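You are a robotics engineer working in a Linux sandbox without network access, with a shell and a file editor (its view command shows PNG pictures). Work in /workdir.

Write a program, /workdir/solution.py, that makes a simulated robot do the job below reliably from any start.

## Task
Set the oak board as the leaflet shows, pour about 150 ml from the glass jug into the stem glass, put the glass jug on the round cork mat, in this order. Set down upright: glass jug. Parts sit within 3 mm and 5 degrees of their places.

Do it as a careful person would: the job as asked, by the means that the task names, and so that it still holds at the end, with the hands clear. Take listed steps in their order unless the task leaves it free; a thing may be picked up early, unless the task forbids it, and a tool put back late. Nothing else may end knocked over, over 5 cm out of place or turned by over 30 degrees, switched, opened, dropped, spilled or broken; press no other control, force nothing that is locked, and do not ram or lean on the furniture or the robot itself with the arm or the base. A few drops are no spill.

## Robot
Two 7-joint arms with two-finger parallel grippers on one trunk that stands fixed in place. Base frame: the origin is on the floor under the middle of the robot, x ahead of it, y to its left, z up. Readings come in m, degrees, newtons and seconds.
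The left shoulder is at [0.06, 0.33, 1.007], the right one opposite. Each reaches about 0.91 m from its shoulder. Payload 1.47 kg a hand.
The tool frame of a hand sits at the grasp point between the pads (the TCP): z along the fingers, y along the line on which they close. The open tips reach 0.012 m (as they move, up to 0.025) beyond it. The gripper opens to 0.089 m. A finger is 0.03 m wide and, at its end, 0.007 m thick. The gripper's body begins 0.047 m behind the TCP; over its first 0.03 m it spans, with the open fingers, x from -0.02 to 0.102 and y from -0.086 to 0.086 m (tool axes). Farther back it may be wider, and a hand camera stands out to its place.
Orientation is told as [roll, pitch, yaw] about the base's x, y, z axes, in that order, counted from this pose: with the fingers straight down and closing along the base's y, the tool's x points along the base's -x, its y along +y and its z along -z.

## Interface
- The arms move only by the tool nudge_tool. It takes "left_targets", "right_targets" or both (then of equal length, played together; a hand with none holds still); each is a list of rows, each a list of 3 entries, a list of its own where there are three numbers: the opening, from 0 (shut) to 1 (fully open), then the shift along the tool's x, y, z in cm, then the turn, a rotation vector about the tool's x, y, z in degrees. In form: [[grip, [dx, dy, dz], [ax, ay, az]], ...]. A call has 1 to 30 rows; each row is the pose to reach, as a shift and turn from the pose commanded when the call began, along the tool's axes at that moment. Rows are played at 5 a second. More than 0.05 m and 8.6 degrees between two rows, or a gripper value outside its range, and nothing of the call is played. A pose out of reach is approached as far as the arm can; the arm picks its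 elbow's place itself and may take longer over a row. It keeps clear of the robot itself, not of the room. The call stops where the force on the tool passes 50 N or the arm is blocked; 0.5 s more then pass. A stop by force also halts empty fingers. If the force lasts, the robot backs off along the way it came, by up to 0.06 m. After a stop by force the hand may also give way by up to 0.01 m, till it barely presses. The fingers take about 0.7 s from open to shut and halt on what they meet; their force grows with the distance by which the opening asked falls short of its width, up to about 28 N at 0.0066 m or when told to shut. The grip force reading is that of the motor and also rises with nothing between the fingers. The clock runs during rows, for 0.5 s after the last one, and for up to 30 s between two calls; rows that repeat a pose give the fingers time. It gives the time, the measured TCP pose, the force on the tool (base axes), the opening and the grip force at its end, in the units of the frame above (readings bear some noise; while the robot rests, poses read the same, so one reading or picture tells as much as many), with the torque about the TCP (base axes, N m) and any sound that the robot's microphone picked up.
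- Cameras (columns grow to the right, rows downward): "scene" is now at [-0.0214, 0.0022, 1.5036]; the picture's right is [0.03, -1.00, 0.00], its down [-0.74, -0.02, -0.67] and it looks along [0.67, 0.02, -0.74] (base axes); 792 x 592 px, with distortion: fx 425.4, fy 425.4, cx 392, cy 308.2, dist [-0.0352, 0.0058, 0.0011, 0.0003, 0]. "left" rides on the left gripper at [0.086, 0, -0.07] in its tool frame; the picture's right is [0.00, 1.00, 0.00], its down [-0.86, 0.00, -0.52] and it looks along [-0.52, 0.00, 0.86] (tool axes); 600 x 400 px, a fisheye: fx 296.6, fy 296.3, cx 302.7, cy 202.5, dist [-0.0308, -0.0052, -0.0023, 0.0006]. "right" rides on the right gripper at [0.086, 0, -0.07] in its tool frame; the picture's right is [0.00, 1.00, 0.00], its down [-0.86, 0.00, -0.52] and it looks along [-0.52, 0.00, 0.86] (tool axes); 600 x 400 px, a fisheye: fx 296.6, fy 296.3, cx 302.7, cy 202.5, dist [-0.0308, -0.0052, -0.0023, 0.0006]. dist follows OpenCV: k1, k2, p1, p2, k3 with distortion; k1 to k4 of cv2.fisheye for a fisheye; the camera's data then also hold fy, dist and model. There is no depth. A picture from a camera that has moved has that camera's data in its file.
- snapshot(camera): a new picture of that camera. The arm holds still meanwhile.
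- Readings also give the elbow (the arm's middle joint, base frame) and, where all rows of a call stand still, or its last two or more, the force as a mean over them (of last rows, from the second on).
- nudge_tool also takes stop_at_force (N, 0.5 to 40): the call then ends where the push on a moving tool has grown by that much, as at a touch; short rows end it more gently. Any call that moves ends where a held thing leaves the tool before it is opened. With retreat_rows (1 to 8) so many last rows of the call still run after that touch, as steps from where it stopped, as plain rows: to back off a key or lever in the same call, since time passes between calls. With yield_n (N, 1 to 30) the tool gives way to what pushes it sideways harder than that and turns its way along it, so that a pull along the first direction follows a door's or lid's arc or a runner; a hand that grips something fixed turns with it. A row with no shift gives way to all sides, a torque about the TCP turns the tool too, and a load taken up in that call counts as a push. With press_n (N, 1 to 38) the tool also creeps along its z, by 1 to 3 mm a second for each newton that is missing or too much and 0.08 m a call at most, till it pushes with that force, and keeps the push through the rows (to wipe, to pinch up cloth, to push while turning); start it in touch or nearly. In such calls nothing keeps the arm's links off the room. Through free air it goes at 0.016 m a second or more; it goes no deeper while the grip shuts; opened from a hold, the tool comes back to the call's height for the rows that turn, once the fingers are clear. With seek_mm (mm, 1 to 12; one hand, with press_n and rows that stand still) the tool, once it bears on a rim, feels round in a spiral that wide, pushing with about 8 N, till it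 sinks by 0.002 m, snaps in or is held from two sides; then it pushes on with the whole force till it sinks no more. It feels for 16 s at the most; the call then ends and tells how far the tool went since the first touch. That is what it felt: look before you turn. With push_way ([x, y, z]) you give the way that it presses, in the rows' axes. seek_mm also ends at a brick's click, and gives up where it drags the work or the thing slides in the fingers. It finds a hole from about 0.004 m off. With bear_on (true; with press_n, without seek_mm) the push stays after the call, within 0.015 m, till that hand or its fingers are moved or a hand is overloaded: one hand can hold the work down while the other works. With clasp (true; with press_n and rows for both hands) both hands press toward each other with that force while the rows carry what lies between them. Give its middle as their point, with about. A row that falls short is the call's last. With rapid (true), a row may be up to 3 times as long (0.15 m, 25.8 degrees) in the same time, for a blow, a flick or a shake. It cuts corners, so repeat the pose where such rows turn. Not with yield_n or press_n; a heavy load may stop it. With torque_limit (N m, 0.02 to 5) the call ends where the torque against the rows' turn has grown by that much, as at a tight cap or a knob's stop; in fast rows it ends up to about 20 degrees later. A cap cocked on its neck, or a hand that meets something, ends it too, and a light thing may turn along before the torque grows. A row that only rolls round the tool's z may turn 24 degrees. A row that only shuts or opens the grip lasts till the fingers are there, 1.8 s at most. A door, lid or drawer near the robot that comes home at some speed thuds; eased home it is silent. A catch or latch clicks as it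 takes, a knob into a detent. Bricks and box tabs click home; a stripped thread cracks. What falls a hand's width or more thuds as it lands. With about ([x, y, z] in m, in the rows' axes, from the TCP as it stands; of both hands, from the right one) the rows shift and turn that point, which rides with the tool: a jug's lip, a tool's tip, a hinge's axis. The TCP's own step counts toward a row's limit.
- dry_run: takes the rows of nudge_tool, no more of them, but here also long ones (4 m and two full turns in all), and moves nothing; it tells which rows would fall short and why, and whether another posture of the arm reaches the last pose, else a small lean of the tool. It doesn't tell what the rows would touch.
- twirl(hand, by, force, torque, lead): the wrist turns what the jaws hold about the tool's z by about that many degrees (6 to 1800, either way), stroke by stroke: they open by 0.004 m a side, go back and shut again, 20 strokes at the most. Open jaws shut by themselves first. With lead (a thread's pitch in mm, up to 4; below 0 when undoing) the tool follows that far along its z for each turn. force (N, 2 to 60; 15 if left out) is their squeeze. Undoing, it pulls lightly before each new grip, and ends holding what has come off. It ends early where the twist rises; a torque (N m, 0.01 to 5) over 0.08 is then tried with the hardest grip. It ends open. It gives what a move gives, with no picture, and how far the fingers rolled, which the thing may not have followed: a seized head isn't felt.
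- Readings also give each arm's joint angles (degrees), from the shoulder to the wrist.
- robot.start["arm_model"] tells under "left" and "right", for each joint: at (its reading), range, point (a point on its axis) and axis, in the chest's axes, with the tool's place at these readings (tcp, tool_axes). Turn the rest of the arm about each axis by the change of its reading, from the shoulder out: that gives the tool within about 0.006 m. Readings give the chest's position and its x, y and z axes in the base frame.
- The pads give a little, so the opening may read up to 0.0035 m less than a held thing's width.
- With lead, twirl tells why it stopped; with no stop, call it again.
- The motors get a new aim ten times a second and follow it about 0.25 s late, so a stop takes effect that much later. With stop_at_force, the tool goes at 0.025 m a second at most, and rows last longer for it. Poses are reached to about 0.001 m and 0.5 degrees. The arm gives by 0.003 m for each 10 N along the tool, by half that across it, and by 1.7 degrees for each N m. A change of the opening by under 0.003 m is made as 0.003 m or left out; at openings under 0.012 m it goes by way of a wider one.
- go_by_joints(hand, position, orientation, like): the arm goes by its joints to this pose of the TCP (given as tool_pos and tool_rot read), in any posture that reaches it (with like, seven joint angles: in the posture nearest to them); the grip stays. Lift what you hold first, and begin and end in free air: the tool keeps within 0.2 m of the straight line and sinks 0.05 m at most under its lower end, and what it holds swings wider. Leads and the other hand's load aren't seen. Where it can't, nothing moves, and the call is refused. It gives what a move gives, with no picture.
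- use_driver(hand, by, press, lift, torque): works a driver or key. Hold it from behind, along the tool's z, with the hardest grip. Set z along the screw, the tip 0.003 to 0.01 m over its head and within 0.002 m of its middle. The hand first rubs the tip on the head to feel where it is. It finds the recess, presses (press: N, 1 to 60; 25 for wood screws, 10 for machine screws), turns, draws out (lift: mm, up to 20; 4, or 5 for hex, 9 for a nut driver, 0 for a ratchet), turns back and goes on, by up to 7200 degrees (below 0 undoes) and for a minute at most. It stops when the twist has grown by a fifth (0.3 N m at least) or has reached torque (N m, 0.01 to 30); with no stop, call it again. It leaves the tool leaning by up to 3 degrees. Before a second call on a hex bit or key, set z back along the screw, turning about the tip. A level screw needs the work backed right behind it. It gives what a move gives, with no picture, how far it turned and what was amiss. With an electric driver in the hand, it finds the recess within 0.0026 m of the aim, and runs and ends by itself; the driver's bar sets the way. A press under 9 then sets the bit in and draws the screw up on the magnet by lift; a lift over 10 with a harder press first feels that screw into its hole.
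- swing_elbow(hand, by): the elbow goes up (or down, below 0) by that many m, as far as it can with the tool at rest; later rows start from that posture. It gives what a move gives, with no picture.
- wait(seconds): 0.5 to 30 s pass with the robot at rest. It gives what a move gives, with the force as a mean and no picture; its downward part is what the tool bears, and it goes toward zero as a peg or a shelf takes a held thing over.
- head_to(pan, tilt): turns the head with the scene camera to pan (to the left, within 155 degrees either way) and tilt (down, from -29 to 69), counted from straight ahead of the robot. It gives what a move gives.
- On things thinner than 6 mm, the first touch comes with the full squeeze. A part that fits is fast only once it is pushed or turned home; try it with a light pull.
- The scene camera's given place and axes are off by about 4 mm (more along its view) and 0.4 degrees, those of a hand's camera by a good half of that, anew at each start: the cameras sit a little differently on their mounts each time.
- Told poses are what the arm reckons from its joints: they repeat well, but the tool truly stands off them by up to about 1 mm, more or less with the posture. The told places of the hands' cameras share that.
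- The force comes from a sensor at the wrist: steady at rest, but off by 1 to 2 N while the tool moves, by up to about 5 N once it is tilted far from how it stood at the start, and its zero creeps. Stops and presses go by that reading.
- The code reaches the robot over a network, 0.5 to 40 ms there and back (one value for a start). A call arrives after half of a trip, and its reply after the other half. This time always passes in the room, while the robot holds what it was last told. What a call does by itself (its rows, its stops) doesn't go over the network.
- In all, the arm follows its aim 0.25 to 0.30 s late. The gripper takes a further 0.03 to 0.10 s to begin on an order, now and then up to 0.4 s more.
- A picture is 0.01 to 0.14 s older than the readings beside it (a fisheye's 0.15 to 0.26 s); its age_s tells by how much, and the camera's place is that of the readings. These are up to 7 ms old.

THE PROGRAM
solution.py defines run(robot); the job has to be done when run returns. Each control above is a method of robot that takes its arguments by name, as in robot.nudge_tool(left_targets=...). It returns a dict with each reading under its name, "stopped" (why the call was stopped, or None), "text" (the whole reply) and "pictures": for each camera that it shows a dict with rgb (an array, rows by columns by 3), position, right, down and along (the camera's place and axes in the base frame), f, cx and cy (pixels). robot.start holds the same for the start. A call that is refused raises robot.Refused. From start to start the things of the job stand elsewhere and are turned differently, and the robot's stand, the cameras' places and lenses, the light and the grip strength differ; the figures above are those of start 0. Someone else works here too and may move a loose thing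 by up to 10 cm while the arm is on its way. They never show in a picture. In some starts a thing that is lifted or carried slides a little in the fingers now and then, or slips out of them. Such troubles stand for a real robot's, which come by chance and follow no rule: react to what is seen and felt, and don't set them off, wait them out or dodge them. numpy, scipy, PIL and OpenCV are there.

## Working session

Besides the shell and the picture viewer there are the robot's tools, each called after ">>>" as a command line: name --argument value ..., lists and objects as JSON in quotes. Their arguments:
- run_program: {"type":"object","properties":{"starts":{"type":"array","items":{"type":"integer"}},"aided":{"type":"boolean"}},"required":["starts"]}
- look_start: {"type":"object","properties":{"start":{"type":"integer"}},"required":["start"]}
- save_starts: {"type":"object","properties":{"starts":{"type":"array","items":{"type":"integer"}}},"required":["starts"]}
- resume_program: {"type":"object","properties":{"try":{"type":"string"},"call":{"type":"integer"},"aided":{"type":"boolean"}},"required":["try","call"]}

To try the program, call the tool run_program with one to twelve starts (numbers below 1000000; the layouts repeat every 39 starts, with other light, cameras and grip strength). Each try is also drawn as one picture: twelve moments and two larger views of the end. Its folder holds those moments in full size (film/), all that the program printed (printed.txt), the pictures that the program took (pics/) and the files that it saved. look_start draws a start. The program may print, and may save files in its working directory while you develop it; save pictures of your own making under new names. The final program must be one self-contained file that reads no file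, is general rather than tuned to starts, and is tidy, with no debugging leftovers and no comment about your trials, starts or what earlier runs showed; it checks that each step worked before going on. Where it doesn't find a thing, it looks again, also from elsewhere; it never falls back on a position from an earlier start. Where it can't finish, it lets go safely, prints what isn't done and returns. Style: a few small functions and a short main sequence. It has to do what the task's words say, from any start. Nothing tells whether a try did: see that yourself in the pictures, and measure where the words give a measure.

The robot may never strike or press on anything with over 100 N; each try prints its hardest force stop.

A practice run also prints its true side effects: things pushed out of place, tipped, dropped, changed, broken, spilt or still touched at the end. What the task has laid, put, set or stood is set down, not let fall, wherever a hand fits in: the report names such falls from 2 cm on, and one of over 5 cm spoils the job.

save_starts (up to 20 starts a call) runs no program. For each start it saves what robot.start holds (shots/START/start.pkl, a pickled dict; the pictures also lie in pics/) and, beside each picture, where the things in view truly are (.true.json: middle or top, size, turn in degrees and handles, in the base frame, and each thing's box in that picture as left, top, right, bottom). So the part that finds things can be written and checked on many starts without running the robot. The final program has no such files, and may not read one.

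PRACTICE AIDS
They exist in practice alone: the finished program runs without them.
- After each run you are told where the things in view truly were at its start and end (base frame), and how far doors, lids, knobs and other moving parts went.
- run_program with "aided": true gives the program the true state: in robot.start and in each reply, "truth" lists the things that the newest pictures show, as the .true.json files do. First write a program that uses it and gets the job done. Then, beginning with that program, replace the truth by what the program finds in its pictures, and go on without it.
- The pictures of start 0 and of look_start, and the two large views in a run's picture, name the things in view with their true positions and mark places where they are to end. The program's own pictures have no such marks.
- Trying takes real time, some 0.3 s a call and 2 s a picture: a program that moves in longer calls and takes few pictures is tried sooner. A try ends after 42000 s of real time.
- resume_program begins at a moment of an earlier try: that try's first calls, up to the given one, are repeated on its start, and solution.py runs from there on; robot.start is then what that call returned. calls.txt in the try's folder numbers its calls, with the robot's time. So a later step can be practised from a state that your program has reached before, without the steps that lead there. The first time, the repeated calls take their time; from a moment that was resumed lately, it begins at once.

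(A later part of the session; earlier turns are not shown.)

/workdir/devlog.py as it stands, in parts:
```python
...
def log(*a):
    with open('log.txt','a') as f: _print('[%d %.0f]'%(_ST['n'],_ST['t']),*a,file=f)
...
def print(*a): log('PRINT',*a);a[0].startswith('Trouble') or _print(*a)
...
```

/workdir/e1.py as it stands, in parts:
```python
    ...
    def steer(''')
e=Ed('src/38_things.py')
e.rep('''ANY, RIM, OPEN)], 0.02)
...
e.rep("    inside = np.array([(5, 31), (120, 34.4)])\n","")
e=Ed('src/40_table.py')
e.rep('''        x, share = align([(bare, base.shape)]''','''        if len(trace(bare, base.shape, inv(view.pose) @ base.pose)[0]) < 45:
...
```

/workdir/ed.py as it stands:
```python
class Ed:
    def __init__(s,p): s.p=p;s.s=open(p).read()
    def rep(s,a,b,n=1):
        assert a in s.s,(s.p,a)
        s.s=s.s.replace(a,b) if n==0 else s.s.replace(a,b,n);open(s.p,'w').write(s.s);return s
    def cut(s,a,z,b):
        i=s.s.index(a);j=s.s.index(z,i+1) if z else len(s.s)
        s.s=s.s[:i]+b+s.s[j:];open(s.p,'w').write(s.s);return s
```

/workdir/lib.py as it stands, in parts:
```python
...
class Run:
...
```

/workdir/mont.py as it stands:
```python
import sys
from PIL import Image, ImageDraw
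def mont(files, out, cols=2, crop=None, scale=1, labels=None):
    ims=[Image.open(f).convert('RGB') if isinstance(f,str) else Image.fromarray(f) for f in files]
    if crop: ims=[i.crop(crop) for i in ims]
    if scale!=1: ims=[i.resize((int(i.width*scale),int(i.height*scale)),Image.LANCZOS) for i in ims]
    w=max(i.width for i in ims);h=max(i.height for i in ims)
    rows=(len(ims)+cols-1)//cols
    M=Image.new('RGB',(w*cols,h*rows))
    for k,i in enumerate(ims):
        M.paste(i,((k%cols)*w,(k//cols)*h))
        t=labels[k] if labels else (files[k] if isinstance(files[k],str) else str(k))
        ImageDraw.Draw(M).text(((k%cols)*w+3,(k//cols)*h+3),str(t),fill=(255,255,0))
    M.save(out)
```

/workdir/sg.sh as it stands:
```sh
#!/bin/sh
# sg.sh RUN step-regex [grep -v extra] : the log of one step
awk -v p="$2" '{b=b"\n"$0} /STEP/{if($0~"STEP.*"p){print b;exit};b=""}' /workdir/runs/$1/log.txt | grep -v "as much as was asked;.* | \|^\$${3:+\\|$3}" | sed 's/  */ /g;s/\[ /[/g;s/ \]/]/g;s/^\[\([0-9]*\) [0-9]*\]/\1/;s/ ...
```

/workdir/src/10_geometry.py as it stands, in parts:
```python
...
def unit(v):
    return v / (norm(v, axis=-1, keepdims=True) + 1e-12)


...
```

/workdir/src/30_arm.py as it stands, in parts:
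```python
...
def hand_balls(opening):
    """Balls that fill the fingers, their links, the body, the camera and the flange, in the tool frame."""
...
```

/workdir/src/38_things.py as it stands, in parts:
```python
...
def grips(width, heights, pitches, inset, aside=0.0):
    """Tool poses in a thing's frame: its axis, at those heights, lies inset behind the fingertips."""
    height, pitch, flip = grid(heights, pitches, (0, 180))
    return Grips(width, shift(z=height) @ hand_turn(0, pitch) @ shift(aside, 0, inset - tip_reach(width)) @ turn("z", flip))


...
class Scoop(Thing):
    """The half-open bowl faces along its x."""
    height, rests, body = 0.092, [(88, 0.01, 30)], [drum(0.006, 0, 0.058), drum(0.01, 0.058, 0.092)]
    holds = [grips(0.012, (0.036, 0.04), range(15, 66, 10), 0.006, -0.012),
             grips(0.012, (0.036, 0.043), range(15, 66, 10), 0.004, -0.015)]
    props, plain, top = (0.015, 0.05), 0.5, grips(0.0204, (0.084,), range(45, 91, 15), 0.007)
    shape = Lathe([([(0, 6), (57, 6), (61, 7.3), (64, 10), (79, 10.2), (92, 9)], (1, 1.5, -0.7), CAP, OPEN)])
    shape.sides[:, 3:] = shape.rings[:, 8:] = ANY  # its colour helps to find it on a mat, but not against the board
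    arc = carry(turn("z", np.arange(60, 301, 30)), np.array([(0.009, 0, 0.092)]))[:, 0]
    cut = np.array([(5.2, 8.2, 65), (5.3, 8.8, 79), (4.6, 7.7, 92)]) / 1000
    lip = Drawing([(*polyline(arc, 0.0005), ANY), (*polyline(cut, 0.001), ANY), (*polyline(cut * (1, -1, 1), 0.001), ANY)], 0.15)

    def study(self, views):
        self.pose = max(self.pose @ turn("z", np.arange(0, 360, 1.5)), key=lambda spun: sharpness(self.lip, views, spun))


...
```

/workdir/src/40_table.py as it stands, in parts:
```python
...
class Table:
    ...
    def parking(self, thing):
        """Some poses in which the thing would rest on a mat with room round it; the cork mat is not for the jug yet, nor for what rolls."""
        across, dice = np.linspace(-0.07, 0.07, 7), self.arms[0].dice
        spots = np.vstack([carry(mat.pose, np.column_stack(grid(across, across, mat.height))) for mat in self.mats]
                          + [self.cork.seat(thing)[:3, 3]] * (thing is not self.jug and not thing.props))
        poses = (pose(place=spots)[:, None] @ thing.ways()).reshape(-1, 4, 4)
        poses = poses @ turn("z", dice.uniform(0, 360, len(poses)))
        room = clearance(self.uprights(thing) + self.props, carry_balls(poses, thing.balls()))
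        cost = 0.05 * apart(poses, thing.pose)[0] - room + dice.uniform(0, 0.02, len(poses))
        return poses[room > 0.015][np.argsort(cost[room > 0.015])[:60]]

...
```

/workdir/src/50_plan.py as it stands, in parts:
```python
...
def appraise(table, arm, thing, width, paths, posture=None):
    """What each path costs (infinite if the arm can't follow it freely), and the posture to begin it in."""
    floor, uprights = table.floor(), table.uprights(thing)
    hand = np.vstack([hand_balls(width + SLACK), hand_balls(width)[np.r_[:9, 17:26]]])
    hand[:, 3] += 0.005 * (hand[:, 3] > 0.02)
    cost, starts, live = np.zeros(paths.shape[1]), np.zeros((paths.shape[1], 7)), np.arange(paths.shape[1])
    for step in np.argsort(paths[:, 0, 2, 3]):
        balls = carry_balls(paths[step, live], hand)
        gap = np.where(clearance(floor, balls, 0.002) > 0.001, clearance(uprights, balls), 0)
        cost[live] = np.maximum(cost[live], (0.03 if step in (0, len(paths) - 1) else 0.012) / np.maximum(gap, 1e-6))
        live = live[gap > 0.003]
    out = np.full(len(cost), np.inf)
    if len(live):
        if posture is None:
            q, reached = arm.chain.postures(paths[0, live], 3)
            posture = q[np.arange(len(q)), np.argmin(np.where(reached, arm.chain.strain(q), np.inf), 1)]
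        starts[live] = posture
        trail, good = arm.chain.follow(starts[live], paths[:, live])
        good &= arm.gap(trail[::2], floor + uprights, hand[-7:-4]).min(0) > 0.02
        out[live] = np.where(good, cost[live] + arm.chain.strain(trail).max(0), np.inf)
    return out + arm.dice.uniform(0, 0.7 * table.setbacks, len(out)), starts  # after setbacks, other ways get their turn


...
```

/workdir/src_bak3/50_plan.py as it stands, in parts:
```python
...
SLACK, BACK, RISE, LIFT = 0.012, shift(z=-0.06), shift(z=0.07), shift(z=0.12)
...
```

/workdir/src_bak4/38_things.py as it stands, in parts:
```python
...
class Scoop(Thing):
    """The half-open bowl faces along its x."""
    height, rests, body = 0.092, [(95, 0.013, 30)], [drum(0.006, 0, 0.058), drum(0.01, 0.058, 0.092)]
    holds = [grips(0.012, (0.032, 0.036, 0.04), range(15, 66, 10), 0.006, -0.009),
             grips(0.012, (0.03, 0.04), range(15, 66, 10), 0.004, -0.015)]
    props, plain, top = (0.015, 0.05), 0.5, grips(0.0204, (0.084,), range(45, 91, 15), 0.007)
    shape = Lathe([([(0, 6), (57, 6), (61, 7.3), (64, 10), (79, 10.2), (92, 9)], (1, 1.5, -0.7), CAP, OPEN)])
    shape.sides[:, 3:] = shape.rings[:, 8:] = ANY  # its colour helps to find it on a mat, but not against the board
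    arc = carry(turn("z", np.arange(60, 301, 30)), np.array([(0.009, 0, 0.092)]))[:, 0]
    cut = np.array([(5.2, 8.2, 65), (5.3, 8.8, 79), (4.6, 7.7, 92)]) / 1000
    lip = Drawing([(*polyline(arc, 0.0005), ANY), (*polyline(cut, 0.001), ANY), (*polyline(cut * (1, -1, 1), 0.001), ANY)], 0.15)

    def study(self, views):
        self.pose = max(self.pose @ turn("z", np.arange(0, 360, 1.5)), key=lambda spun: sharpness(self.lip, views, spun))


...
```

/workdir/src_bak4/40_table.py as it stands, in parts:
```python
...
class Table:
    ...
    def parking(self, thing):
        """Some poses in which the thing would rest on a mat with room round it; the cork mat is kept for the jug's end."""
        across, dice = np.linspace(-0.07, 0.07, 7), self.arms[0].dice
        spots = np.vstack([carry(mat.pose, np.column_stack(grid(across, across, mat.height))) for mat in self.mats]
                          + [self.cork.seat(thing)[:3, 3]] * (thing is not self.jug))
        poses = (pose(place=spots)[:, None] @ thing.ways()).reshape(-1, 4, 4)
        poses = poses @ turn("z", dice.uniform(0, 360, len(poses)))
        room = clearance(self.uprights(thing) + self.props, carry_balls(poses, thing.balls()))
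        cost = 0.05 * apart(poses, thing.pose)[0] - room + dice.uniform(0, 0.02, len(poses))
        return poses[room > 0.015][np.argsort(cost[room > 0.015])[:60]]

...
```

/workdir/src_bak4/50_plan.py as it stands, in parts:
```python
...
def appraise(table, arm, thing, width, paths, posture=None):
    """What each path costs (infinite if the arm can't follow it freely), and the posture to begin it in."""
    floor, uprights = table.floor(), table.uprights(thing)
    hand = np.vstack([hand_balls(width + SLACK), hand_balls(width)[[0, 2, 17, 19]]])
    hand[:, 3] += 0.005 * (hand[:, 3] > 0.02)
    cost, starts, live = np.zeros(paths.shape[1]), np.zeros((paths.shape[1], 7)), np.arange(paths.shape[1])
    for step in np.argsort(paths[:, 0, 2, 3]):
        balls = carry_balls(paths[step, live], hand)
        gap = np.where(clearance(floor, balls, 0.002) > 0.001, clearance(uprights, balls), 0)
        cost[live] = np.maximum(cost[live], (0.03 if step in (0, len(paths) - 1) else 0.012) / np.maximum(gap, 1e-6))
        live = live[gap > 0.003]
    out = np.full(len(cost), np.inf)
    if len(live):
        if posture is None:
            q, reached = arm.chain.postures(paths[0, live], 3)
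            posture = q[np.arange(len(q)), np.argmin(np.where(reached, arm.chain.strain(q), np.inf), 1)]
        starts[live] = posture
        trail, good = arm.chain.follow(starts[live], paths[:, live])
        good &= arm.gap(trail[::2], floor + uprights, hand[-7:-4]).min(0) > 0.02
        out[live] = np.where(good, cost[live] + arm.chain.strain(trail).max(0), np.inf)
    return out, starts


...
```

View /workdir/v/a.png

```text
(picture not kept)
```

```bash
cd /workdir && python3 - <<'E'
from ed import Ed
e=Ed('src/38_things.py')
e.rep("[(95, 0.013, 30)]","[(88, 0.01, 30)]")
e.rep("grips(0.012, (0.032, 0.036, 0.04), range(15, 66, 10), 0.006, -0.009)","grips(0.012, (0.036, 0.04), range(15, 66, 10), 0.006, -0.012)")
e.rep("grips(0.012, (0.03, 0.04), range(15, 66, 10), 0.004, -0.015)","grips(0.012, (0.036, 0.043), range(15, 66, 10), 0.004, -0.015)")
Ed('src/50_plan.py').rep("hand_balls(width)[[0, 2, 17, 19]]","hand_balls(width)[np.r_[:9, 17:26]]")
e=Ed('src/40_table.py')
e.rep("; the cork mat is kept for the jug's end.","; the cork mat is not for the jug yet, nor for what rolls.")
e.rep("* (thing is not self.jug))","* (thing is not self.jug and not thing.props))")
E
echo "ONLY=('scoop',' straw','glass','jug');ROUNDS=6" > o.py; ./build.sh only.py o.py devlog.py
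(ONLY=scoop,' straw' nohup python3 t.py > t.out 2>&1 &)
```

```text
1705 solution.py
```

>>> run_program --starts '[127,119,132]' --aided true

```text
start 127: the program ran to its end; ended at 1740 s after 1077 calls; force stops 0; side effects: none; picture: runs/035_start127/film.png
truly, at the start (base frame, m): oak board middle [0.642, -0.036, 0.752], turned -89.0 degrees; stem glass middle [0.713, 0.386, 0.833], turned 3.0 degrees; jar of sesame seeds middle [0.594, -0.41, 0.79], turned 103.0 degrees; jar of hemp seeds middle [0.339, -0.477, 0.76], turned 98.0 degrees; jar of chia seeds middle [0.597, -0.288, 0.79], turned 116.0 degrees; covered dish of goji berries middle [0.524, -0.309, 0.77], turned -69.0 degrees; garnish strawberry middle [0.618, -0.465, 0.761], turned -89.0 degrees; wooden seed scoop middle [0.436, -0.373, 0.762], turned 94.0 degrees; red paper straw middle [0.663, 0.221, 0.759], turned 93.0 degrees; green paper straw middle [0.661, 0.261, 0.759], turned 93.0 degrees; glass jug middle [0.579, 0.378, 0.808], turned 93.0 degrees; round cork mat top [0.441, 0.014, 0.748], turned -99.0 degrees
truly, at the end (base frame, m): oak board middle [0.643, -0.036, 0.752], turned -89.0 degrees; stem glass middle [0.641, 0.064, 0.835], turned 76.0 degrees; jar of sesame seeds middle [0.594, -0.41, 0.79], turned 103.0 degrees; jar of hemp seeds middle [0.339, -0.477, 0.76], turned 98.0 degrees; jar of chia seeds middle [0.597, -0.288, 0.79], turned 116.0 degrees; covered dish of goji berries middle [0.524, -0.309, 0.77], turned -69.0 degrees; garnish strawberry middle [0.618, -0.465, 0.761], turned -89.0 degrees; wooden seed scoop middle [0.436, -0.373, 0.762], turned 94.0 degrees; red paper straw middle [0.684, 0.112, 0.768], turned 12.0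 degrees; green paper straw middle [0.585, 0.006, 0.845], turned 54.0 degrees; glass jug middle [0.423, 0.016, 0.808], turned 89.0 degrees; round cork mat top [0.441, 0.014, 0.748], turned -99.0 degrees; dark grey board middle [0.528, -0.393, 0.749], turned -85.0 degrees; dark grey board middle [0.657, 0.322, 0.749], turned 3.0 degrees
FAILED face scoop
FAILED put red straw
Done.

start 119: the program ran to its end; ended at 2566 s after 1551 calls; force stops 0; side effects: none; picture: runs/035_start119/film.png
truly, at the start (base frame, m): oak board middle [0.731, 0.051, 0.752], turned -88.0 degrees; stem glass middle [0.646, 0.323, 0.833], turned -158.0 degrees; jar of sesame seeds middle [0.634, -0.211, 0.79], turned -2.0 degrees; jar of hemp seeds middle [0.595, -0.068, 0.76], turned 178.0 degrees; jar of chia seeds middle [0.7, -0.25, 0.79], turned -90.0 degrees; covered dish of goji berries middle [0.54, -0.383, 0.767], turned -72.0 degrees; garnish strawberry middle [0.662, -0.151, 0.761], turned -148.0 degrees; wooden seed scoop middle [0.53, -0.221, 0.762], turned 89.0 degrees; red paper straw middle [0.642, 0.495, 0.759], turned -68.0 degrees; green paper straw middle [0.657, 0.458, 0.759], turned -68.0 degrees; glass jug middle [0.771, 0.373, 0.808], turned -68.0 degrees; round cork mat top [0.554, 0.029, 0.748], turned -110.0 degrees
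truly, at the end (base frame, m): oak board middle [0.731, 0.051, 0.752], turned -88.0 degrees; stem glass middle [0.728, 0.151, 0.835], turned -178.0 degrees; jar of sesame seeds middle [0.634, -0.211, 0.79], turned -2.0 degrees; jar of hemp seeds middle [0.634, -0.07, 0.76], turned 1.0 degrees; jar of chia seeds middle [0.7, -0.25, 0.79], turned -90.0 degrees; covered dish of goji berries middle [0.54, -0.383, 0.767], turned -72.0 degrees; garnish strawberry middle [0.662, -0.151, 0.761], turned -148.0 degrees; wooden seed scoop middle [0.53, -0.221, 0.762], turned 88.0 degrees; red paper straw middle [0.641, 0.495, 0.758], turned -68.0 degrees; green paper straw middle [0.657, 0.458, 0.759], turned -68.0 degrees; glass jug middle [0.593, -0.032, 0.787], turned -44.0 degrees; round cork mat top [0.554, 0.032, 0.748], turned -110.0 degrees; dark grey board middle [0.68, 0.402, 0.749], turned -158.0 degrees
FAILED face scoop
FAILED put red straw
FAILED put green straw
FAILED put jug
Done.

start 132: the program ran to its end; ended at 2343 s after 1347 calls; force stops 0; side effects: spilled 37 ml or g; serve jug was dropped, not set down; something was spilt; picture: runs/035_start132/film.png
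truly, at the start (base frame, m): oak board middle [0.569, 0.011, 0.752], turned -87.0 degrees; stem glass middle [0.469, 0.448, 0.833], turned 53.0 degrees; jar of sesame seeds middle [0.525, -0.335, 0.79], turned 147.0 degrees; jar of hemp seeds middle [0.535, -0.263, 0.79], turned -73.0 degrees; jar of chia seeds middle [0.393, -0.388, 0.79], turned 32.0 degrees; covered dish of goji berries middle [0.447, -0.275, 0.77], turned -115.0 degrees; garnish strawberry middle [0.409, -0.179, 0.761], turned 92.0 degrees; wooden seed scoop middle [0.375, -0.268, 0.762], turned 90.0 degrees; red paper straw middle [0.561, 0.303, 0.759], turned 143.0 degrees; green paper straw middle [0.529, 0.327, 0.759], turned 143.0 degrees; glass jug middle [0.387, 0.341, 0.808], turned 143.0 degrees; round cork mat top [0.388, 0.014, 0.748], turned -75.0 degrees
truly, at the end (base frame, m): oak board middle [0.569, 0.011, 0.752], turned -87.0 degrees; stem glass middle [0.565, 0.111, 0.835], turned 36.0 degrees; jar of sesame seeds middle [0.525, -0.335, 0.79], turned 147.0 degrees; jar of hemp seeds middle [0.535, -0.263, 0.79], turned -73.0 degrees; jar of chia seeds middle [0.393, -0.388, 0.79], turned 32.0 degrees; covered dish of goji berries middle [0.447, -0.275, 0.77], turned -115.0 degrees; garnish strawberry middle [0.409, -0.179, 0.761], turned 92.0 degrees; wooden seed scoop middle [0.375, -0.268, 0.762], turned 90.0 degrees; red paper straw middle [0.561, 0.302, 0.759], turned 143.0 degrees; green paper straw middle [0.529, 0.327, 0.759], turned 143.0 degrees; glass jug middle [0.402, 0.239, 0.77], turned -104.0 degrees; round cork mat top [0.387, 0.014, 0.748], turned -75.0 degrees; dark grey board middle [0.48, 0.364, 0.749], turned 53.0 degrees; dark grey board middle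 [0.466, -0.294, 0.749], turned -88.0 degrees
FAILED face scoop
FAILED put red straw
FAILED put green straw
FAILED put jug
Done.
```

```bash
cd /workdir; cat > tr.sh <<'E'
#!/bin/sh
for d in /workdir/runs/$1*; do echo "== ${d##*start}: $(grep "STEP\|Trouble" $d/log.txt | sed 's/^\[\([0-9]*\) [0-9]*\]/\1/;s/PRINT Trouble: the //;s/PRINT Trouble: //;s/is no longer where it was/gone/;s/was not seen in its place/notseen/;s/is nowhere to be seen/nowhere/' | grep -v "STEP.*True" | awk '{k=$0;sub(/^[0-9]* /,"",k); if(k==p){n++}else{if(n>1)printf("x%d",n);printf("; %s",substr($0,1,60));n=1;p=k}} END{if(n>1)printf("x%d",n)}')"; done
E
chmod +x tr.sh; ./tr.sh 035; cut -c1-110 t.out | sed 's/\[.*cpu [0-9]*\]//' | grep "TROUBLE\|(\|CRASH\|\*" | head -12; W=125 ./sg.sh 035_start127 face "squeeze\|closed\|steer" | head -36
```

```text
== 119: ; 42 no way to take the scoopx6; 101 STEP face scoop False; 457 no way to take the red strawx5; 503 STEP put red straw False; 514 no way to take the green strawx6; 565 STEP put green straw False; 656 no free way for the right arm; 981 jug nowherex2; 1213 jug does not show in close viewsx3; 1551 jug nowhere; 1551 STEP put jug False
== 127: ; 40 no way to take the scoopx6; 98 STEP face scoop False; 185 no way to take the red strawx3; 504 no free way for the right arm; 504 STEP put red straw False; 686 no way to take the green straw
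== 132: ; 36 no way to take the scoopx6; 96 STEP face scoop False; 290 no free way for the right arm; 533 no way to take the red strawx4; 570 STEP put red straw False; 583 no way to take the green strawx6; 640 STEP put green straw False; 1030 jug nowherex6; 1345 STEP put jug False
0  TROUBLE no way to take the scoop ['face', 'put2', 'put', 'fetch']
1  TROUBLE no way to take the scoop ['face', 'put2', 'put', 'fetch']
2  TROUBLE no way to take the scoop ['face', 'put2', 'put', 'fetch']
3  TROUBLE no way to take the scoop ['face', 'put2', 'put', 'fetch']
4  TROUBLE no way to take the scoop ['face', 'put2', 'put', 'fetch']
5  TROUBLE no way to take the scoop ['face', 'put2', 'put', 'fetch']
6  TROUBLE no way to take the scoop ['face', 'put2', 'put', 'fetch']
7  TROUBLE no way to take the scoop ['face', 'put2', 'put', 'fetch']
8  TROUBLE no way to take the scoop ['face', 'put2', 'put', 'fetch']
9  TROUBLE no way to take the scoop ['face', 'put2', 'put', 'fetch']
10  TROUBLE no way to take the scoop ['face', 'put2', 'put', 'fetch']
11  TROUBLE no way to take the scoop ['face', 'put2', 'put', 'fetch']
40 follow scoop + 0.73 0.75 err [-0.4 -0.9 -0.1] tilt 94.1/95
40 find scoop + 0.73 0.75 err [-0.4 -0.8 -0.] tilt 94.1/95
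40 T: no way to take the scoop
52 follow scoop + 0.71 0.74 err [-0.2 -0.6 0.1] tilt 94.5/95
52 find scoop + 0.71 0.74 err [-0.2 -0.7 0.] tilt 94.5/95
52 T: no way to take the scoop
64 follow scoop + 0.72 0.75 err [-0.3 -0.8 0.1] tilt 94.3/95
64 find scoop + 0.72 0.74 err [-0.3 -0.8 0.] tilt 94.4/95
64 T: no way to take the scoop
75 follow scoop + 0.70 0.74 err [-0. -0.7 -0.5] tilt 94.6/95
75 find scoop + 0.70 0.74 err [-0. -0.7 -0.5] tilt 94.6/95
75 T: no way to take the scoop
87 follow scoop + 0.71 0.75 err [0.1 -0.5 -0.4] tilt 94.3/95
87 find scoop + 0.71 0.73 err [0.1 -0.6 -0.4] tilt 94.3/95
87 T: no way to take the scoop
98 follow scoop + 0.68 0.75 err [0.3 -0.5 -0.5] tilt 94.4/95
98 find scoop + 0.68 0.75 err [0.3 -0.5 -0.5] tilt 94.4/95
98 T: no way to take the scoop
98 STEP face scoop False
```

```bash
cd /workdir && python3 - <<'E'
from ed import Ed
e=Ed('src/50_plan.py')
e.rep("np.vstack([hand_balls(width + SLACK), hand_balls(width)[np.r_[:9, 17:26]]])","np.vstack([hand_balls(width)[np.r_[:9, 17:26]], hand_balls(width + SLACK)])")
e.rep("hand[-7:-4]","hand[-3:]")
E
(ONLY=scoop,' straw' nohup python3 t.py > t.out 2>&1 &)
for r in 127 119 132; do echo $r; grep filling runs/035_start$r/log.txt | awk '$4>0{printf("%s%s ",$4,$5)}';echo; done; grep filling runs/035_start127/log.txt | tail -4; W=125 ./sg.sh 035_start132 pour "squeeze\|closed\|steer\|filling\|anchor" | head; W=125 ./sg.sh 035_start132 "put jug" "squeeze\|closed" | head -14;  W=125 ./sg.sh 035_start119 pour "squeeze\|closed\|steer\|filling\|anchor\|follow\|find" | head; W=125 ./sg.sh 035_start119 "put jug" "squeeze\|closed" | head -14
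```

```text
127
1[52] 2[56] 1[57] 2[58] 3[58] 6[59] 9[59] 9[61] 14[61] 15[62] 20[62] 22[63] 30[64] 32[65] 38[65] 47[66] 53[67] 52[67] 63[68] 69[69] 78[70] 83[70] 87[71] 94[72] 103[72] 110[73] 113[73] 121[75] 127[75] 132[76] 135[77] 143[77] 147[78] 154[0] 
119
1[48] 1[53] 1[53] 1[54] 2[55] 3[56] 3[56] 3[57] 3[58] 4[58] 3[59] 3[60] 3[60] 4[61] 6[62] 18[62] 26[63] 35[64] 40[65] 47[66] 55[66] 62[66] 69[68] 78[68] 84[69] 90[70] 95[70] 103[71] 108[72] 116[72] 124[73] 127[74] 133[74] 142[75] 146[76] 164[0] 
132
1[53] 1[60] 7[61] 8[61] 13[62] 21[63] 26[64] 31[64] 38[64] 41[66] 47[66] 55[67] 52[68] 66[68] 71[69] 75[70] 83[70] 89[71] 94[72] 101[73] 111[73] 118[74] 122[75] 124[75] 130[76] 140[77] 144[77] 148[3] 
[1002 1636] filling 135 [77] 1635.8 None
[1004 1636] filling 143 [77] 1636.5 None
[1006 1637] filling 147 [78] 1637.3 None
[1008 1643] filling 154 [0] 1642.7 None
640 PRINT FAILED put green straw
653 follow jug + 0.53 0.60 err [11.5 14.3 -0.3] tilt 0.5/0
653 find jug + 0.53 0.61 err [11.5 14.3 -0.3] tilt 0.5/0
653 plan jug cost 1.34 left 0.072 pitch 25 camup -0.9 z 0.071 [-37. 0. -13. 142. 53. 86. 32.]
660 follow jug + 0.39 0.43 err [11.9 12.8 -0.3] tilt 0.0/0
687 watch [-7.4 -0.6 -21.9] 5.1deg sh 0.61 err [19.3 -2.3 0.2] tilt 5.1/4 SLID [19. -2. 12.]
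687 ADOPT
712 watch [1.3 -2. -0.4] 2.3deg sh 0.54 err [19.5 -2.1 2.2] tilt 2.4/3 SLID [19. -2. 15.]
712 ADOPT
738 watch [0.8 -0.7 -0.1] 1.0deg sh 0.55 err [19.1 -2.2 1.9] tilt 1.0/0 SLID [19. -2. 16.]
931 anchor 3 [0. 0. 0.] [0. 0. -0.] 0.42
934 anchor 1 [-0.7 0. 0.1] [0. 0. 0.] 0.52
937 anchor 1 [-0.4 -0.1 0.] [0. -0. 0.] 0.50
940 anchor 1 [-1.5 0.1 -0.1] [-0. 0. 0.] 0.82
940 watch [-0.6 -2. -11.5] 0.8deg sh 0.36 err [17.9 -8.4 -8.8] tilt 0.7/3 slid [-1. 0. -0.]
940 ADOPT
953 anchor 3 [0. 0. 0.] [0. 0. -0.] 0.36
956 anchor 1 [-0.3 0.3 0.2] [0. 0. 0.] 0.55
959 anchor 1 [-0.3 0.2 0.1] [0. 0. 0.] 0.51
962 anchor 1 [-1.1 0.7 0.2] [0. 0. 0.] 0.86
962 watch UNSEEN 0.0deg sh 0.20 err [18.4 -7.5 -8.9] tilt 0.5/2 slid [-1. 1. -1.]
967 steer off [0.5 -0.2 0.4] [-1.68, -0.54, -2.77]
975 anchor 1 [-2. 0.1 -0.4] [-0. 0. 0.] 0.74
978 anchor 1 [-1.2 -0.4 -0.6] [0. -0. 0.] 0.79
565 PRINT FAILED put green straw
577 plan jug cost 2.73 left 0.074 pitch 75 camup 0.3 z 0.095 [-17. 33. 16. 76. -2. 59. -28.]
612 watch [2.4 0.7 1.3] 1.3deg sh 0.63 err [16.9 -11.3 1.7] tilt 1.3/0 slid [0. -1. 0.]
633 plan jug cost 4.44 left 0.072 pitch 5 camup 1.0 z 0.069 [7. 36. 24. 114. -104. 91. 145.]
656 T: no free way for the right arm
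674 watch [0.7 0.8 -0.8] 1.2deg sh 0.52 err [13.8 -11. 0.1] tilt 1.3/0 slid [-0. 1. -1.]
785 STEP pour +
798 anchor 3 [0. 0. -0.] [0. 0. 0.] 0.39
801 anchor 1 [-0.1 0.6 0.2] [0. 0. 0.] 0.77
804 anchor 1 [-0.4 0.8 0.3] [0. 0. 0.] 0.72
808 anchor 1 [-0.3 -0.3 -0.1] [-0. 0. 0.] 0.69
808 watch [1.6 -4.3 -7.9] 0.5deg sh 0.46 err [17.1 -17.1 -7.6] tilt 0.3/0 slid [0. -1. -1.]
808 ADOPT
821 anchor 3 [0. 0. -0.] [0. 0. 0.] 0.46
824 anchor 1 [-0.5 0.7 0.3] [0. -0. -0.] 0.66
827 anchor 1 [1.2 0.4 0.4] [0. -0. -0.] 0.52
831 anchor 1 [-0.4 -0.1 -0.1] [-0. 0. 0.] 0.69
831 watch [-1.2 1.8 -7.8] 0.1deg sh 0.45 err [15.6 -14.6 -15.7] tilt 0.2/1 slid [0. -0. -1.]
831 ADOPT
844 anchor 3 [0. 0. -0.] [0. 0. 0.] 0.45
847 anchor 1 [-0.6 0.5 0.5] [0. 0. -0.] 0.72
```

```bash
cd /workdir && python3 show.py 035_start119 x1.2 808:watch && cp v/a.png v/b.png && python3 show.py 035_start132 x1.2 940:watch && python3 - <<'E'
import cv2,numpy as np
cv2.imwrite('/workdir/v/a.png',cv2.resize(np.hstack([cv2.imread('/workdir/v/b.png'),cv2.imread('/workdir/v/a.png')]),None,fx=.7,fy=.7,interpolation=cv2.INTER_AREA))
E
W=125 ./sg.sh 035_start132 "put jug" "squeeze\|closed\|anchor" | sed -n '5,12p'; W=125 ./sg.sh 035_start119 "put jug" "squeeze\|closed\|anchor" | sed -n '5,14p'
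```

```text
981 follow jug False -0.09 0.12 err [-13.5 -224.6 38.2] tilt 0.0/88
981 find jug False -0.09 0.12 err [-13.5 -224.6 38.2] tilt 0.0/88
993 find jug False -0.03 0.12 err [-13.5 -224.6 38.2] tilt 0.0/88
1006 find jug False -0.14 0.13 err [-13.5 -224.6 38.2] tilt 0.0/88
1018 find jug False 0.02 0.10 err [-13.5 -224.6 38.2] tilt 0.0/88
1030 find jug False 0.04 0.13 err [-13.5 -224.6 38.2] tilt 0.0/88
1030 T: the jug is nowhere to be seen
1039 follow jug False 0.16 0.14 err [-13.5 -224.6 38.2] tilt 0.0/88
854 watch [-0.2 -3.1 -13.] 1.1deg sh 0.41 err [18.5 -12.8 -27.7] tilt 0.9/1 slid [-0. -0. -0.]
854 ADOPT
877 watch UNSEEN 0.0deg sh 0.23 err [18.5 -12.4 -27.9] tilt 0.3/1 slid [-0. -0. -0.]
883 steer off [-0.4 -0.3 -0.2] [0.27, 0.45, -4.34]
891 MOVED jar of hemp seeds [39. -2. 0.] since 877 tilt 90
898 follow jug False 0.01 0.14 err [-38.2 60.7 21.] tilt 0.0/58
898 find jug False 0.01 0.14 err [-38.2 60.7 21.] tilt 0.0/58
910 find jug False -0.09 0.14 err [-38.2 60.7 21.] tilt 0.0/58
922 find jug + 0.51 0.26 err [-20.7 -26.1 11.7] tilt 5.7/58
933 follow jug False 0.35 0.20 err [-20.7 -26.1 11.7] tilt 5.7/58
```

View /workdir/v/a.png

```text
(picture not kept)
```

```bash
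cd /workdir; F="squeeze\|closed\|anchor\|find\|follow\|FAILED\|no way"; W=105 ./sg.sh 035_start127 "put red" "$F" | head -24;  W=105 ./sg.sh 035_start127 "put green" "$F" | head -20; W=105 ./sg.sh 035_start119 "put red" "$F" | head -16; W=105 ./sg.sh 035_start132 "put red" "$F" | head -14
```

```text
230 plan red straw cost 4.02 left 0.008 pitch 30 camup -0.9 z 0.088 [27. 16. -10. 116. -43. 31. 51.]
263 watch [-0.3 3. -0.9] 0.4deg sh 0.45 err [-0.4 2.7 -0.9] tilt 0.3/179 slid [-0. -0. -1.]
263 ADOPT
286 watch [-0.8 -0.1 -1.] 0.4deg sh 0.48 err [-0.4 2.2 -0.7] tilt 0.3/180 slid [0. 1. -1.]
297 watch [-1. -0.5 -0.9] 0.1deg sh 0.43 err [-0.6 2. -0.7] tilt 0.4/179 slid [0. 0. -0.]
305 DIP False [0.1 0.1 0.3] slide 3.9
311 DIP False [-0.3 0.1 -0.1] slide 2.8
317 DIP + [0.3 -0.1 -1.8] slide 1.2
317 ENTER +
321 steer off [0.1 0.2 0.9] [-0.38, -0.12, -0.11]
330 letgo tilts [[90], [90], [90], [90], [90]]
365 not seated red straw [-5.3 -8.8 18.5] [62.2 73.3 -62.5] err [12.2 -101.5 76.3] tilt 0.0/90
365 plan red straw cost 4.57 left 0.008 pitch 30 camup -0.9 z 0.176 [-4. 26. 6. 96. 32. 55. -96.]
402 watch [0. -0.1 -0.8] 0.7deg sh 0.46 err [-0.9 1.4 0.2] tilt 0.5/179 slid [0. -0. -0.]
417 watch [0.8 -0.3 -0.3] 0.9deg sh 0.44 err [-0.1 0.5 0.4] tilt 1.1/179 slid [-0. 0. -1.]
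425 DIP False [-0.2 -0.1 0.9] slide 4.6
431 DIP False [0.1 0.8 1.] slide 4.1
437 DIP False [0.3 -0.2 1.] slide 3.8
443 DIP False [0.1 -0.1 1.7] slide 1.9
449 DIP False [-0.1 -0.2 2.4] slide 2.8
462 watch [-1.9 -0.3 -0.7] 1.9deg sh 0.44 err [-0.7 0.8 0.4] tilt 1.9/178 SLID [-15. -0. -8.]
470 DIP False [-0.1 0.1 0.6] slide 1.8
476 DIP False [-0. -0. 0.2] slide 3.7
482 DIP False [0.2 0.6 -0.3] slide 1.0
530 watch [1.5 1. 2.5] 1.6deg sh 0.42 err [0. -0.4 -0.4] tilt 91.2/89 SLID [-26. -0. -14.]
530 ADOPT
555 watch [-0.4 0.3 0.7] 0.5deg sh 0.43 err [-0. 0.5 0.5] tilt 90.3/90 SLID [-26. 0. -13.]
560 steer off [0. 0.4 -0.1] [-0.99, -0.02, -0.09]
569 letgo tilts [[88], [90], [90], [90], [90]]
583 plan green straw cost 2.85 left 0.008 pitch 30 camup -0.9 z 0.118 [30. 15. -9. 119. -57. 43. 59.]
618 watch UNSEEN 0.0deg sh 0.00 err [-75.6 -255.2 125.6] tilt 0.1/90 SLID [-12. 121. 268.]
630 watch UNSEEN 0.0deg sh 0.00 err [-74.4 -255.7 114.2] tilt 0.1/90 SLID [-22. 122. 262.]
638 DIP + [-0.1 -0.1 -3.3] slide 0.2
638 ENTER +
642 steer off [-0.6 0.4 0.4] [-0.97, 0.34, 0.13]
651 letgo tilts [[90], [90], [90], [90], [90]]
698 plan green straw cost 3.30 left 0.008 pitch 30 camup -0.9 z 0.118 [30. 15. -9. 119. -57. 43. 60.]
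733 watch [-1.1 3. -0.7] 1.3deg sh 0.36 err [-1.2 2.6 -0.3] tilt 1.2/180 slid [0. -1. -1.]
733 ADOPT
758 watch [-0.7 -3.6 -0.4] 1.4deg sh 0.34 err [-1.3 1. 0.1] tilt 1.4/179 slid [-0. -1. 0.]
772 watch [-0.9 -4.5 -0.3] 1.5deg sh 0.37 err [-1.3 1.2 0.5] tilt 1.5/179 slid [0. -1. -0.]
780 DIP False [-0.4 0.1 1.7] slide 1.5
786 DIP False [-0.4 -0.2 1.1] slide 2.9
792 DIP False [-0. 0.3 0.7] slide 3.2
184 plan red straw cost 4.03 left 0.008 pitch 30 camup -0.9 z 0.088 [-20. 19. 19. 114. -66. 46. 58.]
229 watch [-0.2 7.1 -1.6] 1.1deg sh 0.54 err [-0.1 5.2 -1.7] tilt 1.1/1 slid [0. -1. 1.]
229 ADOPT
253 watch [0.9 -0.5 -0.5] 0.5deg sh 0.56 err [-0.7 4.9 -1.8] tilt 0.6/1 slid [-0. -0. 1.]
264 watch [0.2 -1.6 -0.3] 1.2deg sh 0.56 err [-0.7 5.1 -1.2] tilt 1.3/1 slid [0. -1. 2.]
272 DIP False [0.5 -0.4 -0.4] slide 0.1
278 DIP False [0.5 -0.8 -0.4] slide 0.3
284 DIP False [-0. 0.3 -0.] slide 0.1
290 DIP False [-0.6 0.9 -0.1] slide 0.3
296 DIP False [0.3 -0.5 -0.1] slide -0.1
307 watch [0.8 -2.4 -1.2] 1.4deg sh 0.55 err [0. 5.7 -1.4] tilt 1.3/1 slid [0. -1. 0.]
315 DIP False [0.2 -0.4 -0.4] slide -0.1
321 DIP False [0.1 -0.5 -0.6] slide 0.1
327 DIP False [-0.1 0.4 -0.5] slide 0.1
333 DIP False [-0.1 0.2 -0.5] slide -0.0
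339 DIP False [-0. 0.4 -0.5] slide 0.1
181 plan red straw cost 4.21 left 0.008 pitch 30 camup -0.9 z 0.118 [-70. 31. 57. 112. 17. 60. -160.]
226 watch [-0.6 4.3 -0.3] 0.7deg sh 0.44 err [-1. 2.6 -0.2] tilt 0.6/1 slid [0. 0. 2.]
226 ADOPT
255 watch [7.9 -4.6 1.] 1.5deg sh 0.46 err [3.3 0.2 0.] tilt 1.5/1 slid [-0. -1. 1.]
255 ADOPT
285 watch [1.9 0.1 0.3] 0.7deg sh 0.46 err [3.3 0.8 -0.3] tilt 0.6/1 slid [-0. -1. 1.]
290 T: no free way for the right arm
321 watch [-0. 1. 0.2] 0.6deg sh 0.54 err [4.4 0.7 -0.1] tilt 1.0/2 slid [0. 0. 1.]
332 watch [-0. 1.3 -0.2] 0.2deg sh 0.50 err [3.2 0.5 -0.7] tilt 0.1/1 slid [-0. 0. 1.]
340 DIP False [0.7 0.4 0.1] slide 0.2
346 DIP False [0.1 0.6 -0.4] slide -0.3
352 DIP False [0.3 -0.1 -0.3] slide 0.1
358 DIP False [0. -0.2 0.] slide 0.3
364 DIP False [-0.1 0.4 -0.1] slide 0.0
```

```bash
cd /workdir && cat > wv.py <<'E'
from lib import *
for d in sorted(glob.glob('runs/%s*'%sys.argv[1])):
    R=Run(d[5:]);c={}
    for n,nm,P,vs in R.fits:
        if nm.startswith('watch') and c.setdefault(nm,0)<2:
            c[nm]+=1;D=[P[:3,3]-v[1][:3,3] for v in vs]
            print(d[-3:],n,nm[6:11],' '.join('(%.0f %.0f %.2f)'%(np.degrees(np.arctan2(x[1],x[0])),np.degrees(np.arcsin(-unit(x)[2])),norm(x)) for x in D))
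E
python3 wv.py 035; sed 's/\[.*cpu [0-9]*\]//' t.out | cut -c1-120 | tr '\n' '|' | sed 's/  */ /g'
```

```text
119 148 glass (60 20 0.27) (120 33 0.27) (15 35 0.36)
119 229 red s (105 32 0.38) (105 32 0.38) (105 35 0.38)
119 253 red s (105 32 0.37) (105 32 0.37) (105 35 0.37)
119 612 jug (15 19 0.25) (75 20 0.33) (0 34 0.33)
119 674 jug (90 32 0.33) (105 20 0.33) (120 47 0.33)
127 147 glass (105 21 0.27) (75 21 0.27) (119 35 0.27)
127 263 red s (90 20 0.37) (90 20 0.37) (119 59 0.37)
127 286 red s (90 21 0.37) (90 21 0.37) (119 59 0.37)
127 618 green (105 20 0.28) (105 20 0.28) (121 59 0.28)
127 630 green (105 21 0.28) (120 20 0.28) (76 35 0.37)
127 891 jug (75 20 0.33) (119 43 0.33) (119 59 0.33)
127 1031 jug (120 21 0.33) (120 21 0.33) (-106 60 0.33)
132 144 glass (120 21 0.20) (31 21 0.20) (-30 35 0.27)
132 226 red s (105 20 0.37) (105 20 0.37) (120 47 0.37)
132 255 red s (29 20 0.37) (-1 19 0.28) (13 34 0.37)
132 687 jug (107 25 0.26) (62 25 0.25) (16 51 0.26)
132 712 jug (106 20 0.24) (60 20 0.24) (29 35 0.25)
0 sco:r1.3 red:l3.0 gre:l1.4 |1 sco:r1.3 red:l5.1 gre:l1.4 |2 sco:r1.3 red:l3.1 gre:l1.5 |3 sco:r1.4 red:l3.1 TROUBLE no free way for the right arm ['put2', 'put', 'set_down', 'has_slid', 'watch', 'look_round'|4 sco:r1.3 red:l3.0 gre:l1.5 |5 sco:r1.3 red:l3.1 gre:l1.5 |6 sco:r1.3 red:l3.0 gre:l1.5 |7 sco:r1.3 TROUBLE no free way for the left arm ['face', 'put2', 'put', 'set_down', 'has_slid', 'watch', 'look_round', |8 sco:r1.3 TROUBLE no free way for the left arm ['face', 'put2', 'put', 'set_down', 'has_slid', 'watch', 'look_round', |9 sco:r1.4 red:l2.9 gre:l1.5 |10 sco:r1.3 TROUBLE no free way for the left arm ['face', 'put2', 'put', 'set_down', 'rest', 'rest', 'reach', 'jump']|11 sco:r1.3 red:l3.0 TROUBLE no free way for the right arm ['put2', 'put', 'set_down',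 'rest', 'rest', 'reach', 'jump']|12 sco:r1.3 red:l3.1 gre:l1.5 |13 sco:r1.4 red:l3.0 gre:l1.5 |14 sco:r1.3 red:l3.0 gre:l1.5 |15 sco:r1.5 red:l2.9 gre:l1.5 |16 sco:r1.3 red:r3.0 gre:l1.5 |17 sco:r1.3 TROUBLE no free way for the left arm ['face', 'put2', 'put', 'set_down', 'enter_hole', 'has_slid', 'watch',|18 sco:r1.4 red:l2.9 gre:l1.5 |19 sco:r1.4 red:l3.0 gre:l1.5 |20 sco:r1.4 red:l3.0 gre:l1.5 |21 sco:r1.3 red:l4.1 gre:l1.5 |22 sco:r1.4 red:l3.0 gre:l1.5 |23 sco:r1.3 TROUBLE no free way for the left arm ['face', 'put2', 'put', 'set_down', 'has_slid', 'watch', 'look_round',|24 sco:r1.4 red:l2.9 gre:l1.5 |25 sco:r1.3 TROUBLE no free way for the left arm ['face', 'put2', 'put', 'set_down', 'has_slid', 'watch', 'look_round',|26 sco:r1.3 red:l3.0 gre:l1.6 |27 sco:r1.3 red:l2.9 gre:l1.5 |28 sco:r1.5 red:l2.9 gre:l1.6 |29 sco:r1.3 red:l3.6 TROUBLE no free way for the right arm ['put2', 'put', 'set_down', 'has_slid', 'watch', 'look_round|30 sco:r1.3 TROUBLE no free way for the left arm ['face', 'put2', 'put', 'set_down', 'has_slid', 'watch', 'look_round',|31 sco:r1.3 red:l3.1 gre:l1.5 |32 sco:r1.4 red:l1.9 gre:l3.0 |33 sco:r1.3 red:l3.2 gre:l1.5 |34 sco:r1.3 red:l3.2 gre:l1.5 |35 sco:r1.3 TROUBLE no free way for the left arm ['face', 'put2', 'put', 'set_down', 'rest', 'rest', 'reach', 'jump']|36 sco:r1.6 TROUBLE no free way for the left arm ['face', 'put2', 'put', 'set_down', 'has_slid', 'watch', 'look_round',|37 sco:r1.3 red:l3.1 gre:l1.5 |38 sco:r1.3 red:l3.0 TROUBLE no free way for the right arm ['put2', 'put', 'set_down', 'rest', 'rest', 'reach', 'jump']|
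```

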